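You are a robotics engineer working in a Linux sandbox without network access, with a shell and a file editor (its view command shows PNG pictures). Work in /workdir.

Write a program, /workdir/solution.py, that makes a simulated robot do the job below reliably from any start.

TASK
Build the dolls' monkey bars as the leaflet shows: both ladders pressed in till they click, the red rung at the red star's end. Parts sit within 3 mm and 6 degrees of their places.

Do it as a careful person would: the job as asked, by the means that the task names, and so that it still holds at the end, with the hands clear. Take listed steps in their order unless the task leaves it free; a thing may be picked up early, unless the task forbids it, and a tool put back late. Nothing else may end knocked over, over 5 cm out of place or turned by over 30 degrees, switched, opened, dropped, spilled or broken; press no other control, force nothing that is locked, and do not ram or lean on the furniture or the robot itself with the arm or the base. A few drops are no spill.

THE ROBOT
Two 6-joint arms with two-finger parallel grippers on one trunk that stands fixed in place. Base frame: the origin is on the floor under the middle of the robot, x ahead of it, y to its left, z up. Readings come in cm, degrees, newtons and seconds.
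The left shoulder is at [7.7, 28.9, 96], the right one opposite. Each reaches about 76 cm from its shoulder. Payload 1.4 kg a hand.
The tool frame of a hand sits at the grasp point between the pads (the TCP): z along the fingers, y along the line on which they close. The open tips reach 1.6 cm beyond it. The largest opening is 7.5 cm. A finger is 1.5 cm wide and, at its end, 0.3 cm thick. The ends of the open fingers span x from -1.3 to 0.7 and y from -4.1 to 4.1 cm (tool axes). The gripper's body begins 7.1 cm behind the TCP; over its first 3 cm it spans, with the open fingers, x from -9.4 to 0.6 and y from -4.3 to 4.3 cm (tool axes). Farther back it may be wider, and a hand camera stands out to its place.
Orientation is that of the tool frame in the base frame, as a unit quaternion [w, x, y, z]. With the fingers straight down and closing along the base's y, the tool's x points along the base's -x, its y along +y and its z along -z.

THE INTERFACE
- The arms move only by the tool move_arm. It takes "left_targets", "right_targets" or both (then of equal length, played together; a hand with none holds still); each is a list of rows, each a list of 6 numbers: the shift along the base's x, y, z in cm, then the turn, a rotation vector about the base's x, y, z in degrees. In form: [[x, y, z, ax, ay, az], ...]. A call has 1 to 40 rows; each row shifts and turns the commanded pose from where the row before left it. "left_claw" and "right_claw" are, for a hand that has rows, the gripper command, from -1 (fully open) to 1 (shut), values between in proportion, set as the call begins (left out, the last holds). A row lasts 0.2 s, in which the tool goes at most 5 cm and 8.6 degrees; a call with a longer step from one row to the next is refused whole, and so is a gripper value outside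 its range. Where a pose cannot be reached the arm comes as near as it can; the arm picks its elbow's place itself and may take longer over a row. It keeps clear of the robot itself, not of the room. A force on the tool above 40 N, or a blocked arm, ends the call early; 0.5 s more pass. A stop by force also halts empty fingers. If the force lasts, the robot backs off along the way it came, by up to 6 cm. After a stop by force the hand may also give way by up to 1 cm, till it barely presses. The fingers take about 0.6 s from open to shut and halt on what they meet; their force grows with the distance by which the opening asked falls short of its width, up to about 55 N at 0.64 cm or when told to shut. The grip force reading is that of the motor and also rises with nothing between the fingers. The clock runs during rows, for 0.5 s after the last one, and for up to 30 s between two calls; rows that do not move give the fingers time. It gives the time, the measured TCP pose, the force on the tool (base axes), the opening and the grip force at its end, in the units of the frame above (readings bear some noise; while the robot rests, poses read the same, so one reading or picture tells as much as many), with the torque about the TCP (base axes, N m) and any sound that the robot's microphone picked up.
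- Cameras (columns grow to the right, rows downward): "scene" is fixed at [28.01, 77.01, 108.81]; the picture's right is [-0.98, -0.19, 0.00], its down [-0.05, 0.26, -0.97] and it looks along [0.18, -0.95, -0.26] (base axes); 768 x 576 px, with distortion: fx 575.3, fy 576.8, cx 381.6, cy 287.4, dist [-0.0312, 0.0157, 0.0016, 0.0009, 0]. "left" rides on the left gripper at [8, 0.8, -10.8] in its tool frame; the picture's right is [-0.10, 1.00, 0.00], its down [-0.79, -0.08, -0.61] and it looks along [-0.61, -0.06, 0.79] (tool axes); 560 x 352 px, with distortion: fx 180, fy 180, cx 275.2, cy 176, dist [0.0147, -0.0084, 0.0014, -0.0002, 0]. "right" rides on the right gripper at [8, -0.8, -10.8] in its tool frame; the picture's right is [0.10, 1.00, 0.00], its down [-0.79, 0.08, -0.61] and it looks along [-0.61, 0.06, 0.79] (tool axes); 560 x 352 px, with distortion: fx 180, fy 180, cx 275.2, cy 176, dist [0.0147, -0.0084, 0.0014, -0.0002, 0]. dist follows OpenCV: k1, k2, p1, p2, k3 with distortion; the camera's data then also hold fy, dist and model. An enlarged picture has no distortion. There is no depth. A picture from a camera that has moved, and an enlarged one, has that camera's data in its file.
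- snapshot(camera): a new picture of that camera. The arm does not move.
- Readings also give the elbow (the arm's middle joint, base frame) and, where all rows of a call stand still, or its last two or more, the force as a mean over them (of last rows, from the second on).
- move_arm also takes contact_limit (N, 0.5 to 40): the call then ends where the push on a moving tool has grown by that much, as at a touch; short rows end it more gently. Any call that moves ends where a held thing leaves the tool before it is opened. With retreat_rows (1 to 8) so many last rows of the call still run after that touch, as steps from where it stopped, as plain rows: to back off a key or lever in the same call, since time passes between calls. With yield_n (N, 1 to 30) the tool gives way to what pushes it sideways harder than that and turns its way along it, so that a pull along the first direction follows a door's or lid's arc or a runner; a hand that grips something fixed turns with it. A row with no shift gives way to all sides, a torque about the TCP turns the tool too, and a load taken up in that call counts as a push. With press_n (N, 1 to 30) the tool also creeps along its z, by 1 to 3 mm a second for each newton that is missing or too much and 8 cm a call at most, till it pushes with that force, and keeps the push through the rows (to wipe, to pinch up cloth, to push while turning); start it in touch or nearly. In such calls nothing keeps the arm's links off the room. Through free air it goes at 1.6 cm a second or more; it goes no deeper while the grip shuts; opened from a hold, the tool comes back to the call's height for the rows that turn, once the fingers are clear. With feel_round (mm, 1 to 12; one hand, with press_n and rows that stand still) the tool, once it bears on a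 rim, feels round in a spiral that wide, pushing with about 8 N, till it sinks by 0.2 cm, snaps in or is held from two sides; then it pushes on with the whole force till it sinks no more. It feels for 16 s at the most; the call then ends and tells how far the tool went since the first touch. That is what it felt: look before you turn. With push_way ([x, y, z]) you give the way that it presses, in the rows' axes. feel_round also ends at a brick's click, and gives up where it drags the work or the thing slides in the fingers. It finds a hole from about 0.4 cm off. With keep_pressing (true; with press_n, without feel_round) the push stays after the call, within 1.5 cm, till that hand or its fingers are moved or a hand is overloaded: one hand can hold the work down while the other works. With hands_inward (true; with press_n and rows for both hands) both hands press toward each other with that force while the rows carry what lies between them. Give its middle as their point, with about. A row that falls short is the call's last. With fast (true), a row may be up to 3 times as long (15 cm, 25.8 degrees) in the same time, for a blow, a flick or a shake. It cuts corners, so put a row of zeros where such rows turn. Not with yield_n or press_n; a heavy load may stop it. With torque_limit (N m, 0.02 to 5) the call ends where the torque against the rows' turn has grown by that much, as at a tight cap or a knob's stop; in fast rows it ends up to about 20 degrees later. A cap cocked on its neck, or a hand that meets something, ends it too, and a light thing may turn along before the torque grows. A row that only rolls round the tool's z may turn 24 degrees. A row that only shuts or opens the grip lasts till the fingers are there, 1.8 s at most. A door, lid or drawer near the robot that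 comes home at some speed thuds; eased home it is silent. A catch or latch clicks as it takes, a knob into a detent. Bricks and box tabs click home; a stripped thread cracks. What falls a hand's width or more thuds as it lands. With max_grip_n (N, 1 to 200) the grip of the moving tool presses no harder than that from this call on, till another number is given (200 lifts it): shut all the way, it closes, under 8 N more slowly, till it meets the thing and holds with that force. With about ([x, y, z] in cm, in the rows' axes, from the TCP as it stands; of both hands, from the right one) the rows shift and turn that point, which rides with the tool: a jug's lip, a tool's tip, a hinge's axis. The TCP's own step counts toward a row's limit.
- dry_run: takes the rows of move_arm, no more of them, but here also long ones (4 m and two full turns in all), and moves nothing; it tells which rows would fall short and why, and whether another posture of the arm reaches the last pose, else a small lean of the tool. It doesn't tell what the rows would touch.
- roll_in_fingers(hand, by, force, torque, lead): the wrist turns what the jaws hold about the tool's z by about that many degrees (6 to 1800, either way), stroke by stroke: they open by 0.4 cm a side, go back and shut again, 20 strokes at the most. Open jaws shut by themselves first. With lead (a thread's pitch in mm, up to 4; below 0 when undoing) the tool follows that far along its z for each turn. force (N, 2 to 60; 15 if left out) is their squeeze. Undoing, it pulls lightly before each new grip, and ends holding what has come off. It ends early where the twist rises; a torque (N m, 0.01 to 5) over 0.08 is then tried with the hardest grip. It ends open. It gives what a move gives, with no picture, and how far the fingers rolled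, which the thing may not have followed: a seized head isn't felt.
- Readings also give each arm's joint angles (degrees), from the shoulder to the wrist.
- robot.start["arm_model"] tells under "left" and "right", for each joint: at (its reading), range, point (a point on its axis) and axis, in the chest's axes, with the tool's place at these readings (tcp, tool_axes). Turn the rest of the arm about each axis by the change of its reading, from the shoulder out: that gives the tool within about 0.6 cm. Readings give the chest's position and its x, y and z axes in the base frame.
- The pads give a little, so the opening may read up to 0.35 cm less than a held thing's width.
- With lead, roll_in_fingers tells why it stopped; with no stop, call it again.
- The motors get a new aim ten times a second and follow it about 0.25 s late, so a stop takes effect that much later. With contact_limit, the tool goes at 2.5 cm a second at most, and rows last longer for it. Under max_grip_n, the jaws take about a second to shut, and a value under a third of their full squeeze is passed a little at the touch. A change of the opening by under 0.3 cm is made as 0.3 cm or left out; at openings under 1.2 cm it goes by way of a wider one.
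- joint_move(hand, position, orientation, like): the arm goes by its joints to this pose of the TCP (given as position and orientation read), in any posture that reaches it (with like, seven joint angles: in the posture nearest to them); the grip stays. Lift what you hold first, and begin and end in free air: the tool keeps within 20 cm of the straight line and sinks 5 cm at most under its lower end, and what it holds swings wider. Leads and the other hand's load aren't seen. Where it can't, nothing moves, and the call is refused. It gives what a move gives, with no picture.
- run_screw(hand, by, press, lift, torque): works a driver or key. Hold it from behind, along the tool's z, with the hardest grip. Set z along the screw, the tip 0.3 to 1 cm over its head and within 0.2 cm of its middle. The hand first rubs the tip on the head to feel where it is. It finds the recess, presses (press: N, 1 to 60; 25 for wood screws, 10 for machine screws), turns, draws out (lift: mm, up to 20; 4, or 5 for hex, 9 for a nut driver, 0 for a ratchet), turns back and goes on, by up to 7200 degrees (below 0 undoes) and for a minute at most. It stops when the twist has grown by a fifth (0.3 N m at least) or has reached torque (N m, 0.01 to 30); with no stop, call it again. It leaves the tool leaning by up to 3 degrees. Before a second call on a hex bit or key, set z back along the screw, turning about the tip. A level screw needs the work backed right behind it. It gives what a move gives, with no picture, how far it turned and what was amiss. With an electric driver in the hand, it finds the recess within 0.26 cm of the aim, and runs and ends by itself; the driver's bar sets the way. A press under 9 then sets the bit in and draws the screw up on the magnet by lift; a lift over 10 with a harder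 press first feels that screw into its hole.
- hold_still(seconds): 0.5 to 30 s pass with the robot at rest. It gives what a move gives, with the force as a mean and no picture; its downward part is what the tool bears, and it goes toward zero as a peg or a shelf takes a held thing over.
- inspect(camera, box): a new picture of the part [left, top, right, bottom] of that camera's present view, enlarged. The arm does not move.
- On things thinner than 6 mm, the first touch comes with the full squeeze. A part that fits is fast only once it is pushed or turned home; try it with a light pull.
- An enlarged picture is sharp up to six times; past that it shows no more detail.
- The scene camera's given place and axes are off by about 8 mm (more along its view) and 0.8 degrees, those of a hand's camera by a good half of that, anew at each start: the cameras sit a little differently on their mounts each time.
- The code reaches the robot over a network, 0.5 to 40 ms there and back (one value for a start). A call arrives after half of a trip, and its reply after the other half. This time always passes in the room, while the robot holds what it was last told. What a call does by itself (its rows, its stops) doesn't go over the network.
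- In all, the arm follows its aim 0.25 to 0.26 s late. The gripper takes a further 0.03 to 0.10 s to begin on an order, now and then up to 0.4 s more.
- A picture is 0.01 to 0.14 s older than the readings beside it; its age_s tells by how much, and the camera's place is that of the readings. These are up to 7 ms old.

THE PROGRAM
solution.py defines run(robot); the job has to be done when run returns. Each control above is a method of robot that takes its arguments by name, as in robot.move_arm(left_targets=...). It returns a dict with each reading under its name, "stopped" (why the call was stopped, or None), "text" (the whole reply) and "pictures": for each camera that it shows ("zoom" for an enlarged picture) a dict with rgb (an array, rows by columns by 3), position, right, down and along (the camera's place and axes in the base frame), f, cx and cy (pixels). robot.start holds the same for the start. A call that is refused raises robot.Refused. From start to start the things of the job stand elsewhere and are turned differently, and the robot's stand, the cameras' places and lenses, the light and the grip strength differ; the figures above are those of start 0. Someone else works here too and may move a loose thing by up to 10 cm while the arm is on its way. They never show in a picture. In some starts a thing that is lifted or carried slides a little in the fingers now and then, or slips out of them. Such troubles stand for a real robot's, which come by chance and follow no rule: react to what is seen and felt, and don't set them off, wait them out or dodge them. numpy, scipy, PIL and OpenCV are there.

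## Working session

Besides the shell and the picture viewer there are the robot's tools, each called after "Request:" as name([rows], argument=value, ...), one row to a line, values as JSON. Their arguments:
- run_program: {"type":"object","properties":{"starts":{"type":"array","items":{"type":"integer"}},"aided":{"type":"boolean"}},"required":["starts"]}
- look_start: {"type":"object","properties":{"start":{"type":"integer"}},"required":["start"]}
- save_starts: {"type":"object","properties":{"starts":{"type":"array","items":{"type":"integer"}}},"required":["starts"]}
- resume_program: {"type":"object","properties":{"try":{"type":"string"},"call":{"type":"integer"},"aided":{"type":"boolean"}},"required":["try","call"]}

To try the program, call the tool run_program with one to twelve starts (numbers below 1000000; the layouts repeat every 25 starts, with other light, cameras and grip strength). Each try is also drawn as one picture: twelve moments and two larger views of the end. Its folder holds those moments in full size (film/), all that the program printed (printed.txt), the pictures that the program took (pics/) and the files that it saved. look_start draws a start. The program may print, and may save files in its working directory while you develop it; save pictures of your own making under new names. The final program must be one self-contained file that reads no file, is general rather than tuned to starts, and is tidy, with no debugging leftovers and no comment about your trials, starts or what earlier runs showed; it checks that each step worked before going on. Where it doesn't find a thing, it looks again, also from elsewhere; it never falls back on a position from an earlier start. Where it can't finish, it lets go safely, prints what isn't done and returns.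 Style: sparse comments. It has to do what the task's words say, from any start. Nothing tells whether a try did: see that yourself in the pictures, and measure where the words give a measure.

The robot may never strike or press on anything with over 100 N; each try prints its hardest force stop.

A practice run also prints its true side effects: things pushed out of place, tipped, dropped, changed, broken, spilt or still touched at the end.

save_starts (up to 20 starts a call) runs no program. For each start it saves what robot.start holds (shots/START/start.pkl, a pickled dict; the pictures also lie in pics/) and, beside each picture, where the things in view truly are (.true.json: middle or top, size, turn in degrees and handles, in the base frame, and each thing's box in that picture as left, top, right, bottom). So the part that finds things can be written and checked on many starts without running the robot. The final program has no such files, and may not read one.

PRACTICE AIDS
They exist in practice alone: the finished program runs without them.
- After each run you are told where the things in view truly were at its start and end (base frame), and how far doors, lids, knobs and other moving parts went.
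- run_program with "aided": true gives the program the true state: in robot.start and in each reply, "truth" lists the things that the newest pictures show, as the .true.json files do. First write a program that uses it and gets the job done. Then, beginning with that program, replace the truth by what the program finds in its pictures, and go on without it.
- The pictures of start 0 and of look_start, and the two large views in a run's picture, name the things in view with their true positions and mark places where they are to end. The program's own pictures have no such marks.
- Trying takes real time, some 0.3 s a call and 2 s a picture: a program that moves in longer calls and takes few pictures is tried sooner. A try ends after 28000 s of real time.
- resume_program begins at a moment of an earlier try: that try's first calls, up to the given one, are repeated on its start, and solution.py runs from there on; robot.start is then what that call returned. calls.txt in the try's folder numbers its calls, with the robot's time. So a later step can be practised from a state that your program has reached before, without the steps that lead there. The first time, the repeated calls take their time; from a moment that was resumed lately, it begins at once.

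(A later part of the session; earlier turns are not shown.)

```bash
cd /workdir && wc -l src/*.py && cat src/a_kin.py src/b_shapes.py
```

```text
  152 src/a_kin.py
  185 src/b_shapes.py
  211 src/c_see.py
  238 src/d_arm.py
   75 src/e_plan.py
  164 src/f_find.py
  155 src/g_parts.py
  300 src/h_world.py
   79 src/i_choose.py
  279 src/j_job.py
 1838 total
"""Builds the dolls' monkey bars: two ladders, two rails and five rungs."""
import collections
import copy
import functools
import heapq
import itertools
import math

import cv2
import numpy as np
from scipy import ndimage
from scipy.optimize import least_squares
from scipy.spatial.transform import Rotation

EX, EY, EZ = np.eye(3)
HANDS = ('left', 'right')


# ---------------------------------------------------------------- geometry (cm, degrees)

def unit(v):
    return v / (np.linalg.norm(v, axis=-1, keepdims=True) + 1e-12)


def rot(vector):
    return cv2.Rodrigues(np.radians(np.asarray(vector, float)))[0]


def rotvec(R):
    axis = np.array([R[2, 1] - R[1, 2], R[0, 2] - R[2, 0], R[1, 0] - R[0, 1]]) / 2
    sine, cosine = np.linalg.norm(axis), (np.trace(R[:3, :3]) - 1) / 2
    if cosine < -0.99:
        return Rotation.from_matrix(R[:3, :3]).as_rotvec(degrees=True)
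    return axis * math.degrees(math.atan2(sine, cosine)) / max(sine, 1e-12)


def pose(p=(0, 0, 0), R=None):
    T = np.eye(4)
    T[:3, 3] = p
    if R is not None:
        T[:3, :3] = R
    return T


def turn(x=0.0, y=0.0, z=0.0):
    return pose(R=rot([x, y, z]))


def shift(x=0.0, y=0.0, z=0.0):
    return pose((x, y, z))


def inv(T):
    return pose(-T[:3, :3].T @ T[:3, 3], T[:3, :3].T)


def apply(T, points):
    return np.asarray(points) @ T[:3, :3].T + T[:3, 3]


def gap(A, B):
    """Shift and turn, in the common frame, that take pose A to pose B."""
    return np.r_[B[:3, 3] - A[:3, 3], rotvec(B[:3, :3] @ A[:3, :3].T)]


def moved(T, step):
    return pose(T[:3, 3] + step[:3], rot(step[3:]) @ T[:3, :3] if len(step) > 3 else T[:3, :3])


def raised(T, height):
    return shift(z=height) @ T


def lever(arm):
    """Maps a body's shift and turn to the shift of a point that lies this far from its origin."""
    return np.hstack([np.eye(3), np.radians(np.cross(np.eye(3), arm)).T])


def apart(A, B):
    d = gap(A, B)
    return np.linalg.norm(d[:3]), np.linalg.norm(d[3:])


def angle(a, b):
    return math.degrees(math.acos(np.clip(unit(a) @ unit(b), -1, 1)))


def heading(v):
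    return math.degrees(math.atan2(v[1], v[0]))


def ramp(x, low, high):
    return np.clip((x - low) / (high - low), 0, 1)


def reaching(p, bearing=0.0, lean=0.0):
    """Tool pose with the fingers leaning from straight down toward a bearing."""
    return pose(p, rot([0, 0, bearing]) @ rot([0, 180 - lean, 0]))


# ---------------------------------------------------------------- the arms

UPPER_ARM, FOREARM, WRIST, HAND_LENGTH, TCP_OFFSET = 26.4, (-6.0, 24.5), 7.4, 16.63, 4.4
FOREARM_LENGTH = math.hypot(*FOREARM)
JOINT_LOW = np.array([-148, -88, 16, -88, -88, -118.0])
JOINT_HIGH = np.array([173, 118, 175, 88, 88, 118.0])


class Kinematics:
    """Joints: swing, shoulder, elbow, wrist pitch, wrist yaw (0 straight), roll; right-handed for both arms."""

    def __init__(self, root):
        self.root, self.back = root, inv(root)

    def frames(self, q):
        shoulder = self.root @ turn(z=q[0]) @ shift(x=2) @ turn(y=q[1])
        elbow = shoulder @ shift(z=UPPER_ARM) @ turn(y=q[2])
        pitch = elbow @ shift(FOREARM[0], 0, FOREARM[1]) @ turn(y=q[3])
        yaw = pitch @ shift(z=WRIST) @ turn(x=q[4])
        return shoulder, elbow, pitch, yaw, yaw @ turn(z=q[5]) @ shift(TCP_OFFSET, 0, HAND_LENGTH)

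    def forward(self, q):
        return self.frames(q)[-1]

    def jacobian(self, q):
        """The tool's shift and turn for one degree of each joint."""
        shoulder, elbow, pitch, yaw, tool = self.frames(q)
        axes = np.array([self.root[:3, 2], shoulder[:3, 1], elbow[:3, 1], pitch[:3, 1], yaw[:3, 0], yaw[:3, 2]])
        places = np.array([F[:3, 3] for F in (self.root, shoulder, elbow, pitch, yaw, yaw)])
        return np.hstack([np.radians(np.cross(axes, tool[:3, 3] - places)), axes]).T

    def inverse(self, T):
        """Joints for a tool pose, whatever their ranges, or None where the arm is too short."""
        T = self.back @ T
        x, z = T[:3, 0], T[:3, 2]
        p = T[:3, 3] - HAND_LENGTH * z - TCP_OFFSET * x
        swing = math.atan2(p[1], p[0])
        c, s = math.cos(swing), math.sin(swing)
        out, side = z[0] * c + z[1] * s, z[1] * c - z[0] * s
        pitch = math.atan2(out, z[2]) % (2 * math.pi)
        r = math.hypot(p[0], p[1]) - 2 - WRIST * math.sin(pitch)
        h = p[2] - WRIST * math.cos(pitch)
        bend = (r * r + h * h - UPPER_ARM ** 2 - FOREARM_LENGTH ** 2) / (2 * UPPER_ARM * FOREARM_LENGTH)
        if abs(bend) >= 1:
            return None
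        bend = math.acos(bend)
        shoulder = math.atan2(r, h) - math.atan2(FOREARM_LENGTH * math.sin(bend),
                                                 UPPER_ARM + FOREARM_LENGTH * math.cos(bend))
        elbow = bend - math.atan2(*FOREARM)
        axis = np.array([math.cos(pitch) * c, math.cos(pitch) * s, -math.sin(pitch)])
        roll = math.atan2(-axis @ T[:3, 1], axis @ x)
        return np.degrees([swing, shoulder, elbow, pitch - shoulder - elbow, -math.asin(min(max(side, -1), 1)), roll])


# ---------------------------------------------------------------- the kit

TABLE, BASE_TOP, PLATE = 74.0, 75.2, 0.73
SPAN, SOCKET, SEAT = 10.2, 1.17, 0.06
TAB, SHOULDER, PEG_TOP, PEG_X = 1.12, 13.9, 15.9, 3.0
BARS, LADDER_ROWS = (1.7, 4.77, 7.57, 10.37, 13.37), (-3.4, 3.4)
RAIL_HALF, NOTCH_FLOOR, NOTCH_PITCH, NECK = 0.9, -0.1, 3.4, 0.33
RUNG_HUES = {'red': 0, 'orange': 23, 'yellow': 41, 'green': 97, 'blue': 222}

# Hue, its spread and the least saturation. Red, orange and yellow are all warm, and are told apart by comparison.
HUES = {'purple': (297, 32, 0.22), 'tan': (38, 20, 0.2), 'warm': (24, 38, 0.48), 'green': (100, 32, 0.4),
        'blue': (220, 18, 0.53)}


def hsv(rgb):
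    flat = np.ascontiguousarray(rgb, np.float32).reshape(-1, 1, 3)
    return np.moveaxis(cv2.cvtColor(flat, cv2.COLOR_RGB2HSV).reshape(np.shape(rgb)), -1, 0)


def hue_gap(a, b):
    return (a - b + 180) % 360 - 180


def tint(rgb, colour, slack=0):
    """The saturation of colours (0..1, any leading shape) as far as their hue is the named one."""
    (hue, sat, val), (centre, width, _) = hsv(rgb), HUES[colour]
    return ramp(np.abs(hue_gap(hue, centre)) - slack, width * 1.3, width * 0.8) * sat * ramp(val, 0.06, 0.14)


def likeness(rgb, colour):
    """How well colours fit a named colour, from 0 to 1."""
    if colour in HUES:
        return ramp(tint(rgb, colour) / HUES[colour][2], 0.7, 1.15)
    _, sat, val = hsv(rgb)
    if colour == 'dark':
        return ramp(sat, 0.45, 0.3) * ramp(val, 0.5, 0.35)
    cool = (rgb[..., 2] - rgb[..., 0]) / (val + 0.02)
    return ramp(sat, 0.34, 0.24) * ramp(cool, 0.2, 0.1) * ramp(val, 0.2, 0.33)


def coloured_edge(colour):
    floor, least = 0.03 if colour == 'purple' else 0.15, 0.05 + 0.25 * HUES[colour][2]

    def test(inner, outer):
        a, b = tint(inner, colour, 10), tint(outer, colour, 10)
        return ramp(a, least, least + 0.1) * np.maximum(floor, ramp(b / (a + 1e-3), 0.85, 0.55))

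    return test


def white_edge(inner, outer):
    return likeness(inner, 'white') * (0.35 + 0.65 * ramp(inner.sum(-1) - outer.sum(-1), -0.05, 0.1))


def dark_edge(inner, outer):
    return likeness(inner, 'dark') * ramp(outer.sum(-1) - inner.sum(-1), 0.05, 0.3)


def pale_spot(inner, outer):
    return likeness(outer, 'tan') * ramp(inner[..., 2] - outer[..., 2], 0.02, 0.08)


def red_spot(inner, outer):
    return likeness(outer, 'tan') * ramp(outer[..., 1] - inner[..., 1], 0.05, 0.15)


def hollow(inner, outer):
    return ramp((outer.sum(-1) - inner.sum(-1)) / (outer.sum(-1) + 0.1), 0.08, 0.25)


class Shape:
    """A union of convex pieces, with painted or cut loops on its faces and a test for each kind of edge."""

    def __init__(self, colour, pieces, marks=(), test=None, ignored=None, ends=()):
        self.colour, self.ignored, self.ends = colour, ignored, ends
        clouds = list(pieces) + [loop for loop, _, _ in marks]
        self.points = np.vstack(clouds)
        stops = np.cumsum([len(c) for c in clouds])
        spans = [np.arange(e - len(c), e) for c, e in zip(clouds, stops)]
        self.pieces = spans[:len(pieces)]
        self.tests = [test or coloured_edge(colour)] + [t for _, _, t in marks]
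        self.marks = [(s, m[1], k + 1) for k, (s, m) in enumerate(zip(spans[len(pieces):], marks))]
        self.boxes = np.array([[p.min(0), p.max(0)] for p in pieces])
        self.bounds = np.array([self.points.min(0), self.points.max(0)])
        self.middle, self.corners = self.bounds.mean(0), np.array(list(itertools.product(*self.bounds.T)))

    def between(self, samples):
        t = samples[:, 2:3]
        return self.points[samples[:, 0].astype(int)] * (1 - t) + self.points[samples[:, 1].astype(int)] * t


OCTANT = unit(np.array([v for v in itertools.product((0, 0.5, 1), repeat=3) if max(v) == 1]))


def block(x, y, z, radius):
    """Surface points of a box with rounded edges."""
    ends = np.sort(np.array([x, y, z], float))
    return np.vstack([ends[[0, 1, 2], k] + (2 * np.array(k) - 1) * radius * (OCTANT - 1)
                      for k in itertools.product((0, 1), repeat=3)])


def circle(radius, z=0.0, x=0.0, y=0.0, squash=1.0):
    a = np.linspace(0, 2 * np.pi, 32, endpoint=False)
    return np.column_stack([x + radius * squash * np.cos(a), y + radius * np.sin(a), np.full(len(a), z)])


def lathe(profile, x=0.0, y=0.0):
    return np.vstack([circle(radius, z, x, y) for z, radius in profile])


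def base_shape():
    """Origin in the middle of the plate's top, the star toward +y."""
    rim = [(-PLATE, 2.11), (0.06 - PLATE, 2.25), (0.2 - PLATE, 2.31), (-0.2, 2.31), (-0.06, 2.25), (0, 2.11)]
    plate = np.vstack([lathe(rim, x, y) for x in (-3.48, 3.48) for y in (-11.69, 11.69)])
    sockets = [block((-2.82, 2.82), (y - 1, y + 1), (-0.2, SOCKET), 0.12) for y in (-SPAN, SPAN)]
    dots = [(circle(0.79, 0, -0.8 * (-1) ** k, 2.2 * k - 7.01, 0.573), EZ, pale_spot) for k in range(6)]
    a = np.radians(np.add.outer(np.arange(5) * 72, [-4.8, 0, 4.8, 36]).ravel())
    r = np.tile([2.07, 2.13, 2.07, 1.213], 5)
    star = np.column_stack([r * np.cos(a) - 2.99, r * np.sin(a) + 6.22, 0 * a])
    mouth = np.array([[-1, -1, 0], [1, -1, 0], [1, 1, 0], [-1, 1, 0]]) * [2.434, 0.638, 0]
    mouths = [(mouth + [0, y, SOCKET - 0.03], EZ, hollow) for y in (-SPAN, SPAN)]
    return Shape('tan', [plate] + sockets, dots + [(star, EZ, red_spot)] + mouths)


def ladder_shape(*rows):
    """Origin under the tab, x across the ladder; one ladder at each of these y."""
    thick, wide, inner, sill, pitch, window = (-0.59, 0.59), 3.65, 2.35, 2.32, 2.8, 2.1
    stiles = [block((s * inner, s * wide), thick, (TAB, SHOULDER), 0.19) for s in (-1, 1)]
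    lows = [TAB] + [sill + k * pitch + window for k in range(4)]
    highs = [sill + k * pitch for k in range(4)] + [SHOULDER]
    bars = [block((-wide, wide), thick, z, 0.19) for z in zip(lows, highs)]
    pegs = [lathe([(SHOULDER - 0.3, 0.41), (PEG_TOP - 0.17, 0.41), (PEG_TOP, 0.3)], x) for x in (-PEG_X, PEG_X)]
    tab = block((-2.4, 2.4), (-0.6, 0.6), (0, TAB + 0.3), 0.12)

    def ignored(p, height):
        """The windows' round corners, and the tab where a holder may hide it."""
        x, z = np.abs(p[:, 0]), (p[:, 2] - sill) % pitch
        corner = (x > inner - 0.55) & (x < inner + 0.2) & ((z < 0.55) | (z > window - 0.55))
        return corner & (p[:, 2] > sill - 0.2) & (p[:, 2] < SHOULDER - 0.6) | (p[:, 2] < TAB - 0.02) & (height < TABLE + 2)

    return Shape('purple', [piece + [0, y, 0] for y in rows for piece in stiles + bars + pegs + [tab]], ignored=ignored,
                 ends=[(2, TAB), (2, PEG_TOP - 0.7)])


def rail_shape():
    """Origin in the middle, x along the rail, the notches toward +z."""
    thick, half = (-0.59, 0.59), RAIL_HALF
    pieces = [block((-SPAN, SPAN), thick, (-half, NOTCH_FLOOR), 0.05)]
    for k in range(-3, 3):
        a, b = k * NOTCH_PITCH + 0.4 * (k > -3), (k + 1) * NOTCH_PITCH - 0.4 * (k < 2)
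        pieces.append(np.vstack([block((a, b), thick, (-half, half - 0.2), 0.05),
                                 block((a + 0.11, b - 0.11), thick, (0, half), 0.05)]))
    pieces += [lathe([(-half, 0.86), (0.05 - half, 0.91), (half - 0.05, 0.91), (half, 0.86)], x) for x in (-SPAN, SPAN)]
    holes = [(circle(0.51, up * half, x), up * EZ, hollow) for x in (-SPAN, SPAN) for up in (-1, 1)]
    return Shape('white', pieces, holes, white_edge, ends=[(0, -SPAN - 0.5), (0, SPAN + 0.5)])


@functools.lru_cache(maxsize=None)
def rung_shape(colour):
    """Origin in the middle, x along the rung."""
    pieces = [lathe([(-2.25, NECK), (-2, 0.6), (2, 0.6), (2.25, NECK)]), lathe([(-4, NECK), (4, NECK)])]
    pieces += [lathe([(s * 3.74, NECK), (s * 4, 0.61), (s * 4.29, 0.61), (s * 4.5, 0.39)]) for s in (-1, 1)]
    return Shape(colour, [p[:, [2, 0, 1]] for p in pieces], ends=[(0, -4.5), (0, 4.5)])


# A finger's sections along the tool's z: z, front and back edge in x, inner and outer face beyond the opening.
FINGER = np.array([[1.6, 0.55, -0.55, 0.04, 0.26], [1.5, 0.65, -0.65, 0.01, 0.3], [-1.04, 0.65, -2.78, 0.08, 0.72],
                   [-3.5, 0.65, -4.65, 0.17, 1.69], [-7, 0.65, -9.4, 0.17, 2.5]])


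def finger_pieces(opening, sections):
    def corners(side, rows):
        return np.array([[x, side * (opening / 2 + y), z] for z, front, back, inner, outer in rows for x, y in
                         ((front, inner + 0.08), (front - 0.1, inner), (front, outer), (back, inner), (back, outer))])

    return [corners(side, FINGER[a:b]) for side in (-1, 1) for a, b in sections]


def fingertip_shape(opening):
    return Shape('dark', finger_pieces(opening, ((0, 3), (2, 4))), test=dark_edge, ignored=lambda p, _: p[:, 2] < -3.3)


BASE, LADDER, LADDER_PAIR, RAIL = base_shape(), ladder_shape(0), ladder_shape(*LADDER_ROWS), rail_shape()
```

```bash
cd /workdir && cat src/c_see.py src/d_arm.py
```

```text
# ---------------------------------------------------------------- fitting shapes to pictures

def play(shifts, turns):
    """Information matrix of a pose that is known within these shifts and turns."""
    return np.diag(1 / np.r_[np.ones(3) * shifts, np.ones(3) * turns] ** 2)


FIXED = play(1e-3, 1e-3)


class Body:
    """A shape (None for a camera) at a pose; a fit moves it as far as its play allows."""

    def __init__(self, shape, T, freedom=FIXED):
        self.shape, self.T, self.anchor, self.freedom = shape, T, T, freedom
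        self.share, self.count, self.known = 0.0, 0, freedom

    def seen(self, share=0.6, count=35):
        return self.share >= share and self.count >= count

    def merit(self):
        """The share of the outline that was found, less for little of it in view and for straying from the anchor."""
        stray = gap(self.anchor, self.T)
        return self.share * self.count / (self.count + 10) - 0.004 * stray @ self.freedom @ stray


class View:
    """An undistorted picture, its camera, and how near the robot's own parts are at each pixel."""

    def __init__(self, picture, camera):
        self.rgb, self.camera = picture['rgb'].astype(np.float32) / 255, camera
        self.f, self.centre = picture['f'], np.array([picture['cx'], picture['cy']])
        self.size = np.array(self.rgb.shape[1::-1])
        self.cover = np.full(self.rgb.shape[:2], 1e3, np.float32)

    def project(self, points):
        c = apply(inv(self.camera.T), points)
        return c[..., :2] / np.maximum(c[..., 2:], 0.5) * self.f + self.centre, c[..., 2]

    def within(self, uv, margin=2):
        return np.all((uv > margin) & (uv < self.size - 1 - margin), -1)

    def sample(self, uv, image):
        flat = uv.reshape(-1, 2)
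        padded = np.zeros((-(-len(flat) // 1024) * 1024, 2), np.float32)
        padded[:len(flat)] = flat
        out = cv2.remap(image, padded.reshape(-1, 1024, 2), None, cv2.INTER_LINEAR, borderMode=cv2.BORDER_REPLICATE)
        return out.reshape(-1, *image.shape[2:])[:len(flat)].reshape(*uv.shape[:-1], *image.shape[2:])

    def shows(self, uv, depth):
        return self.within(uv, 4) & (depth > 1) & (self.sample(uv, self.cover) > depth)

    def fill(self, image, points, value):
        uv, depth = self.project(points)
        if np.sum(depth > 1) > 2:
            hull = cv2.convexHull(np.round(np.clip(uv[depth > 1], -2e4, 2e4) * 8).astype(np.int32))
            cv2.fillConvexPoly(image, hull, value, shift=3)

    def hide(self, pieces):
        depths = [max(self.project(p)[1].min() - 0.5, 0.0) for p in pieces]
        for k in np.argsort(depths)[::-1]:
            self.fill(self.cover, pieces[k], float(depths[k]))
        self.cover = cv2.erode(self.cover, np.ones((9, 9), np.uint8))


def blocked(eye, points, boxes):
    """Which sight lines from the eye to the points pass through one of the boxes (low and high corners)."""
    d = (points - eye)[:, None]
    d = np.where(np.abs(d) < 1e-9, 1e-9, d)
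    a, b = (boxes[:, 0] - eye) / d, (boxes[:, 1] - eye) / d
    enter, leave = np.minimum(a, b).max(-1), np.maximum(a, b).min(-1)
    return ((enter < leave) & (leave > 0) & (enter < 1 - 0.12 / np.linalg.norm(d, axis=-1))).any(1)


def contour(body, view, others, spacing):
    """Visible outline samples: corner indices, blend between them, outward normals and the kind of each.

    The kind is 0 on the silhouette, or -1 where that lies against a thing of the same colour; marks count from 1.
    """
    shape, eye = body.shape, view.camera.T[:3, 3]
    uv, depth = view.project(apply(body.T, shape.corners))
    if depth.min() > 1 and (np.any(uv.max(0) < 0) or np.any(uv.min(0) > view.size)):
        return np.zeros((0, 6))
    placed, local_eye = apply(body.T, shape.points), apply(inv(body.T), eye)
    uv, depth = view.project(placed)
    loops = [(piece[cv2.convexHull(uv[piece].astype(np.float32), returnPoints=False)[:, 0]], 0)
             for piece in shape.pieces if depth[piece].min() > 1]
    loops += [(loop, kind) for loop, facing, kind in shape.marks
              if depth[loop].min() > 1 and unit(local_eye - shape.points[loop[0]]) @ facing > 0.12]
    found = [np.zeros((0, 6))]
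    for loop, kind in loops:
        if np.any(uv[loop].max(0) < 0) or np.any(uv[loop].min(0) > view.size):
            continue
        after = np.roll(loop, -1)
        edges = uv[after] - uv[loop]
        lengths = np.linalg.norm(edges, axis=1) + 1e-9
        ends = np.cumsum(lengths)
        at = np.arange(spacing / 2, min(ends[-1], 9000), spacing)
        k = np.searchsorted(ends, at)
        sense = np.sign(np.sum(uv[loop, 0] * edges[:, 1] - uv[loop, 1] * edges[:, 0]))
        t = 1 - (ends[k] - at) / lengths[k]
        t = t * depth[loop[k]] / (t * depth[loop[k]] + (1 - t) * depth[after[k]])
        normal = sense * edges[k][:, ::-1] * [1, -1] / lengths[k, None]
        found.append(np.column_stack([loop[k], after[k], t, normal, np.full(len(k), kind)]))
    found = np.vstack(found)
    if len(found):
        found = found[view.shows(*view.project(apply(body.T, shape.between(found))))]
    if not len(found):
        return found
    local = shape.between(found)
    world, own = apply(body.T, local), np.zeros(view.cover.shape, np.uint8)
    for piece in shape.pieces:
        view.fill(own, placed[piece], 1)
    outside = view.sample(view.project(world)[0] + 2.2 * found[:, 3:5], own) == 0
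    keep = np.where(found[:, 5] == 0, outside, ~blocked(local_eye, local, shape.boxes + [[0.02], [-0.02]]))
    if shape.ignored:
        keep &= ~shape.ignored(local, world[:, 2])
    for other in others:
        back = inv(other.T)
        keep &= ~blocked(apply(back, eye), apply(back, world), other.shape.boxes + [[-0.05], [0.05]])
        if other.shape.colour == shape.colour:
            against = blocked(apply(back, eye), apply(back, 9 * world - 8 * eye), other.shape.boxes + [[-0.2], [0.2]])
            found[against & (found[:, 5] == 0), 5] = -1
    return found[keep]


class Edges:
    """For each outline sample of a body in a view, the three likeliest edges within reach (cm) along its normal."""

    def __init__(self, body, view, samples, reach):
        self.body, self.view = body, view
        self.local, self.normals, kinds = body.shape.between(samples), samples[:, 3:5], samples[:, 5]
        at, depth = view.project(apply(body.T, self.local))
        self.scale = view.f / np.median(depth)
        self.reach = int(np.clip(reach * self.scale, 3, 45))
        steps = np.arange(-self.reach - 3, self.reach + 4, dtype=np.float32)
        line = at[:, None] + steps[:, None] * self.normals[:, None]
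        along = (self.normals[:, ::-1] * [1, -1])[:, None]
        colours = sum(view.sample(line + k * along, view.rgb) for k in (-1.3, 0, 1.3)) / 3
        slope = np.linalg.norm(ndimage.gaussian_filter1d(colours, 0.8, axis=1, order=1), axis=-1)
        inner, outer = (colours[:, :-6] + colours[:, 1:-5]) / 2, (colours[:, 6:] + colours[:, 5:-1]) / 2
        fits = np.zeros(inner.shape[:2])
        for kind in np.unique(kinds):
            test, these = body.shape.tests[max(int(kind), 0)], kinds == kind
            fits[these] = test(inner[these], outer[these]) if kind >= 0 else 0.3 * test(inner[these], 0 * outer[these])
        before, here, after = slope[:, 2:-4], slope[:, 3:-3], slope[:, 4:-2]
        valid = (here > before) & (here >= after) & view.within(line[:, 3:-3])
        strengths = np.where(valid, fits * ramp(here, 0.006, 0.035) * (0.75 + np.minimum(here, 0.25)), 0)
        offsets = steps[3:-3] + 0.5 * (before - after) / np.minimum(before - 2 * here + after, -1e-9)
        best = np.argsort(-strengths, axis=1)[:, :3]
        self.strengths = np.take_along_axis(strengths, best, 1)
        self.edges = np.take_along_axis(offsets, best, 1) + np.sum(at * self.normals, 1, keepdims=True)
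        self.grain = max(0.9, 0.025 * self.scale)

    def residuals(self, width):
        """Pixel distances to the edges, their weights, and their change with the body's shift and turn."""
        view, T = self.view, self.body.T
        world = apply(T, self.local)
        at, depth = view.project(world)
        off = self.edges - np.sum(at * self.normals, 1, keepdims=True)
        weights = self.strengths / (1 + (off / width) ** 2) ** 2
        k = weights.argmax(1)[:, None]
        inward = -np.sum(self.normals * (at - view.centre), 1, keepdims=True)
        g = np.hstack([self.normals * view.f, inward]) / depth[:, None] @ view.camera.T[:3, :3].T
        J = np.hstack([g, np.radians(np.cross(world - T[:3, 3], g))])
        return np.take_along_axis(off, k, 1)[:, 0], np.take_along_axis(weights, k, 1)[:, 0], J

    def hits(self):
        off, weights, _ = self.residuals(1.6 * self.grain)
        return (np.abs(off) < 1.45 * self.grain) & (weights > 0.04)


def fit(bodies, views, reaches=(0.5, 0.25, 0.1), screens=()):
    """Moves bodies and cameras together till the outlines lie on the pictures' edges."""
    nodes = list(bodies) + list(dict.fromkeys(view.camera for view in views))
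    slots = {node: np.arange(6 * k, 6 * k + 6) for k, node in enumerate(nodes)}
    for reach in reaches:
        found = []
        for body, view in itertools.product(bodies, views):
            others = [b for b in (*bodies, *screens) if b is not body]
            samples = contour(body, view, others, 4.0 if reach == reaches[-1] else 6.0)
            if len(samples) > 2:
                found.append(Edges(body, view, samples, reach))
        for narrowing in np.geomspace(0.8, 0.25, 4):
            info, pull = np.zeros((6 * len(nodes),) * 2), np.zeros(6 * len(nodes))
            for node, at in slots.items():
                info[np.ix_(at, at)] = node.freedom
                pull[at] = node.freedom @ gap(node.T, node.anchor)
            for edges in found:
                width = max(edges.reach * narrowing, edges.grain)
                off, weights, J = edges.residuals(width)
                camera = edges.view.camera
                carried = np.vstack([lever(edges.body.T[:3, 3] - camera.T[:3, 3]), np.eye(6)[3:]])
                J, at = np.hstack([J, -J @ carried]), np.r_[slots[edges.body], slots[camera]]
                weights = weights / (1.5 * width) ** 2
                info[np.ix_(at, at)] += J.T @ (J * weights[:, None])
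                pull[at] += J.T @ (off * weights)
            step = np.linalg.solve(info, pull)
            for node, at in slots.items():
                node.T = moved(node.T, step[at])
    doubt = np.linalg.inv(info)
    for node, at in slots.items():
        own = [edges for edges in found if node in (edges.body, edges.view.camera)]
        hits = np.concatenate([[]] + [edges.hits() for edges in own])
        node.count, node.share = int(hits.sum()), hits.sum() / max(len(hits), 1)
        for axis, end in node.shape.ends if node.shape and own else ():
            there = hits[np.abs(np.concatenate([edges.local[:, axis] for edges in own]) - end) < 1.2]
            node.share = min(node.share, there.mean() + 0.25 if len(there) > 9 else 1)
        node.known = np.linalg.inv(doubt[np.ix_(at, at)])


# ---------------------------------------------------------------- the robot

FRICTION = np.array([0.32, 0.75, 0.4, 0.35, 0.25, 0.28])
SLIP = np.array([0.06, 0.2, 0.15, 0.2, 0.2, 0.2])
STIFFNESS = np.radians([75, 75, 80, 16, 10, 10])
BACKLASH = np.array([0.13, 0, 0, 0, 0.04, 0])
JOINTS = np.arange(6)
FULL_OPENING = 7.5
CAMERA_PLAY = play(0.25, 0.35)
PALM = np.array([(x, y, -8.6, 1.6, 0.5) for x in np.linspace(-8.2, -0.6, 5) for y in (-3.1, 0, 3.1)])
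BALL = np.vstack([OCTANT * signs for signs in itertools.product((-1, 1), repeat=3)])


class Setback(Exception):
    """A step did not work out."""


def camera_pose(picture):
    axes = np.column_stack([picture['right'], picture['down'], picture['along']])
    return pose(picture['position'], Rotation.from_matrix(axes).as_matrix())


def placed(T, balls):
    return np.column_stack([apply(T, balls[:, :3]), balls[:, 3:]])


@functools.lru_cache(maxsize=None)
def hand_balls(opening):
    """The hand as balls in the tool frame: centre, radius and the room each needs; the camera's come last."""
    balls = []
    for z in (1.43, 1.0, 0.5, 0, -0.6, -1.3, -2.2, -3.3, -4.6, -6):
        front, back, inner, outer = (np.interp(-z, -FINGER[:, 0], FINGER[:, k]) for k in range(1, 5))
        r = (outer - inner) / 2
        for x in np.linspace(back + r, front - r, 3 if z > -1 else 4):
            balls += [(x, s * (opening / 2 + inner + r), z, r, 0.1 - 0.08 * min(z, 0)) for s in (-1, 1)]
    balls += list(PALM) + [(-4.4, 0, z, 3.1, 1) for z in (-11, -14, -17)]
    balls += [(x, 0, -12, 0.9, 0.6) for x in (0, 2, 4, 6)] + [(9, y, -11.7, 1.8, 0.6) for y in (-0.8, 0.8)]
    return np.array(balls)


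UPPER_ARM_BALLS = np.array([(0, 0, z, 4.5, 2) for z in np.linspace(0, UPPER_ARM, 5)])
FOREARM_BALLS = np.array([(-6 * min(z / 6, 1), 0, z, 4.2, 2) for z in np.linspace(4, FOREARM[1], 5)])
WRIST_BALLS = np.array([(-4, 0, 3, 3.6, 1.2), (-6.5, 0, WRIST, 3.6, 1.2)])


class Arm:
    """One arm, steered in joint space. Its true joints are the motors' readings plus calibrated offsets."""

    def __init__(self, rig, hand):
        start = rig.robot.start
        self.rig, self.hand, self.side = rig, hand, 1 if hand == 'left' else -1
        model = start['arm_model'][hand]
        foot = np.round(start['chest position'], 1) + [*model['point'][0][:2], 0]
        self.kin = self.drive = Kinematics(pose(foot))
        self.sense = np.sign(model['axis'][0][2])
        self.offsets, self.lag = np.zeros(6), np.array([-FRICTION, FRICTION])
        self.motors = self.command = None
        self.read(start)
        self.lens = start['pictures'][hand]
        self.mount = inv(self.T) @ camera_pose(self.lens)
        self.load = self.hold = self.grasp = None
        self.drift = np.eye(4)

    def read(self, reply):
        def value(name):
            return np.array(reply[f'{self.hand}_{name}'])

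        rough = (value('joint angles')[[0, 1, 3, 4, 5, 6]] - [0, 0, 0, 0, 90, 0]) * self.sense ** np.array([1, 0, 0, 0, 1, 1])
        tool = pose(value('position'), Rotation.from_quat(np.roll(value('orientation'), -1)).as_matrix())
        weights = 1 / np.repeat([0.01, 0.04], 3)
        A = np.vstack([self.drive.jacobian(rough) * weights[:, None], np.eye(6) / 0.03])
        b = np.r_[gap(self.drive.forward(rough), tool) * weights, np.zeros(6)]
        self.encoders = rough + np.linalg.lstsq(A, b, rcond=None)[0]
        if self.motors is None:
            self.motors = self.command = self.encoders
        pulled = np.where(np.abs(self.command - self.encoders) > 0.1, np.sign(self.command - self.encoders), 0)
        self.motors = np.clip(self.motors - 1e3 * pulled, self.encoders - BACKLASH, self.encoders + BACKLASH)
        self.opening, self.force = float(value('gripper_width')), value('wrist_force')

    @property
    def q(self):
        return self.motors + self.offsets

    @property
    def T(self):
        return self.kin.forward(self.q)

    def posture(self, T, margin=4.0):
        q = self.kin.inverse(T)
        return q if q is not None and self.slack(q) > margin else None

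    def slack(self, q):
        """How far the nearest joint is from its end."""
        return min((q - self.offsets - JOINT_LOW).min(), (JOINT_HIGH - q + self.offsets).min())

    def balls(self, q=None, opening=None):
        shoulder, elbow, pitch, _, tool = self.kin.frames(self.q if q is None else q)
        hand = hand_balls(round(self.opening if opening is None else opening, 1))
        return np.vstack([placed(shoulder, UPPER_ARM_BALLS), placed(elbow, FOREARM_BALLS), placed(pitch, WRIST_BALLS),
                          placed(tool, hand)])

    def laden(self, q=None):
        """The arm's balls with those of the part it holds."""
        q = self.q if q is None else q
        load = [placed(self.kin.forward(q) @ self.hold, self.load.balls)] if self.load else []
        return np.vstack([self.balls(q)] + load)

    def empty(self):
        return self.opening < self.grasp.width - 0.5

    def pieces(self, own_camera):
        """Convex pieces of the arm that hide things from a camera."""
        hand = finger_pieces(self.opening, ((0, 3), (2, 4), (3, 5))) + [block((-9.6, 1), (-4.7, 4.7), (-10.5, -6.7), 0.1)]
        big = [b for b in self.balls()[:-6 if own_camera else None] if b[3] > 1.7]
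        return [apply(self.T, p) for p in hand] + [b[:3] + b[3] * BALL for b in big]

    def send(self, commands, speed=3.5, **options):
        """Plays a path of motor commands as rows that start and end gently."""
        dense = [self.command]
        for command in commands:
            dense += list(np.linspace(dense[-1], command, int(np.abs(command - dense[-1]).max() / 2) + 2)[1:])
        poses = [self.drive.forward(q) for q in dense]
        steps = [max(np.array(apart(a, b)) / [speed, 2 * speed]) + 1e-9 for a, b in zip(poses, poses[1:])]
        way = np.r_[0, np.cumsum(steps)]
        count = math.ceil(way[-1]) + (2 if way[-1] > 0.7 else 0)
        pace = np.minimum(1, np.minimum(np.arange(count) + 1, count - np.arange(count)) * 0.35)
        marks = np.r_[0, np.cumsum(pace)] / pace.sum() * way[-1]
        stations = np.column_stack([np.interp(marks, way, joint) for joint in np.transpose(dense)])
        poses = [self.drive.forward(q) for q in stations]
        rows = [gap(a, b).tolist() for a, b in zip(poses, poses[1:])] + [[0.0] * 6]
        self.command = commands[-1]
        for first in range(0, len(rows), 40):
            stopped = self.rig.move(**{self.hand + '_targets': rows[first:first + 40]}, **options)
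            if stopped:
                self.command = self.encoders
                raise Setback(stopped)

    def travel(self, path, speed=3.5):
        lead, self.drift = self.lag[(path[-1] > ([self.q] + path)[-2]).astype(int), JOINTS], np.eye(4)
        self.send([q - self.offsets for q in path[:-1]] + [path[-1] - self.offsets + lead], speed)

    def follow(self, path, speed=1.5, least=SLIP * 0.7):
        """Goes through nearby postures, aiming beyond them by what friction is expected to take."""
        before, last = self.motors, path[-1] - self.q
        way, moving = (last > 0).astype(int), np.abs(last) > least
        self.send([np.where(moving, q - self.offsets + self.lag[way, JOINTS], self.command) for q in path], speed)
        stuck = np.abs(self.motors - before) < SLIP / 2
        change = 0.6 * (self.command - self.motors - self.lag[way, JOINTS]) + stuck * np.sign(last) * (SLIP + BACKLASH) / 2
        self.lag[way, JOINTS] += moving * change
        self.lag = np.clip(self.lag, [-2 * FRICTION - 0.3, -FRICTION / 2], [FRICTION / 2, 2 * FRICTION + 0.3])

    def line(self, T, speed=1.5):
        start, way = self.T, gap(self.T, T)
        count = math.ceil(max(np.linalg.norm(way[:3]), np.linalg.norm(way[3:]) / 3, 0.1))
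        path = [self.posture(moved(start, way * (k + 1) / count), 1.0) for k in range(count)]
        if any(q is None for q in path):
            raise Setback('a straight move is out of reach')
        self.follow(path, speed)

    def settle(self, T, points, leeway, tries=6):
        """Nudges single joints till the tool's points are within leeway (sideways, in height, in turn) of pose T."""
        for left in range(tries, -1, -1):
            now = self.T
            weights = np.vstack([lever(now[:3, :3] @ p) / np.array(leeway)[[0, 0, 1], None] for p in points]
                                + [np.eye(6)[3:] / leeway[2]])
            error = weights @ gap(now, T)
            if np.abs(error).max() < 1 or not left:
                return np.abs(error).max()
            self.follow([self.q + best_nudge(weights @ self.kin.jacobian(self.q), error)], least=0)

    def push(self, T, point, force, trim):
        """Loads the joints' springs so that a point of the tool, held at pose T, bears down with this force."""
        q = self.kin.inverse(T)
        J = self.kin.jacobian(q)
        torque = np.degrees(lever(T[:3, :3] @ point) @ J).T @ (-force * EZ) / 100
        self.send([q - self.offsets + torque / STIFFNESS + FRICTION * np.tanh(torque / 0.2) + np.linalg.solve(J, trim)], 1.5)

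    def grip(self, opening):
        self.send([self.command], **{self.hand + '_claw': 1 - 2 * opening / FULL_OPENING})

    def camera(self):
        return Body(None, self.T @ self.mount, CAMERA_PLAY)

    def picture(self, camera, points=None, margin=1.0):
        """An undistorted view, enlarged to these points."""
        size = np.array(self.lens['rgb'].shape[1::-1])
        low, high = np.zeros(2), size
        if points is not None:
            c = apply(inv(camera.T), points)
            depth = np.maximum(c[:, 2:], 2)
            uv = c[:, :2] / depth * self.lens['f'] + [self.lens['cx'], self.lens['cy']]
            rim = margin * self.lens['f'] / depth
            low, high = np.clip((uv - rim).min(0), 0, size), np.clip((uv + rim).max(0), 0, size)
            half = size / 2 * max(((high - low) / size).max(), 1 / 6)
            middle = np.clip((low + high) / 2, half, size - half)
            low, high = middle - half, middle + half
        reply = self.rig.robot.inspect(camera=self.hand, box=[int(round(v)) for v in (*low, *high)])
        view = View(reply['pictures']['zoom'], camera)
        view.hide([p for arm in self.rig.arms for p in arm.pieces(arm is self)])
        return view

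    def looking(self, eye, target, roll=0.0):
        """Tool pose that puts the camera at eye, with the target in the free part of its picture."""
        sight = np.asarray(target, float) - eye
        R = reaching((0, 0, 0), heading(sight), angle(sight, -EZ) - 19)[:3, :3]
        R = rot(unit(sight) * roll) @ R
        return pose(eye - R @ self.mount[:3, 3], R)


def best_nudge(A, error):
    """The joint steps that best take up an error, given that each joint that moves also slips at random."""
    scatter, options = (np.linalg.norm(A, axis=0) * SLIP) ** 2, []
    for used in list(itertools.product((0, 1), repeat=6))[1:]:
        B = A * used
        step = np.linalg.solve(B.T @ B + 0.3 * np.eye(6), B.T @ error)
        options.append((np.sum((error - B @ step) ** 2) + scatter @ used + 0.3 * step @ step, tuple(step)))
    return np.array(min(options)[1])


class Rig:
    def __init__(self, robot):
        self.robot, self.clicked = robot, False
        self.arms = [Arm(self, hand) for hand in HANDS]

    def other(self, arm):
        return self.arms[arm is self.arms[0]]

    def move(self, **rows):
        try:
            reply = self.robot.move_arm(**rows)
        except self.robot.Refused as refusal:
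            return str(refusal)
        for arm in self.arms:
            arm.read(reply)
        self.clicked |= any(word in str(reply.get('heard')) for word in ('snap', 'click'))
        return reply['stopped']
```

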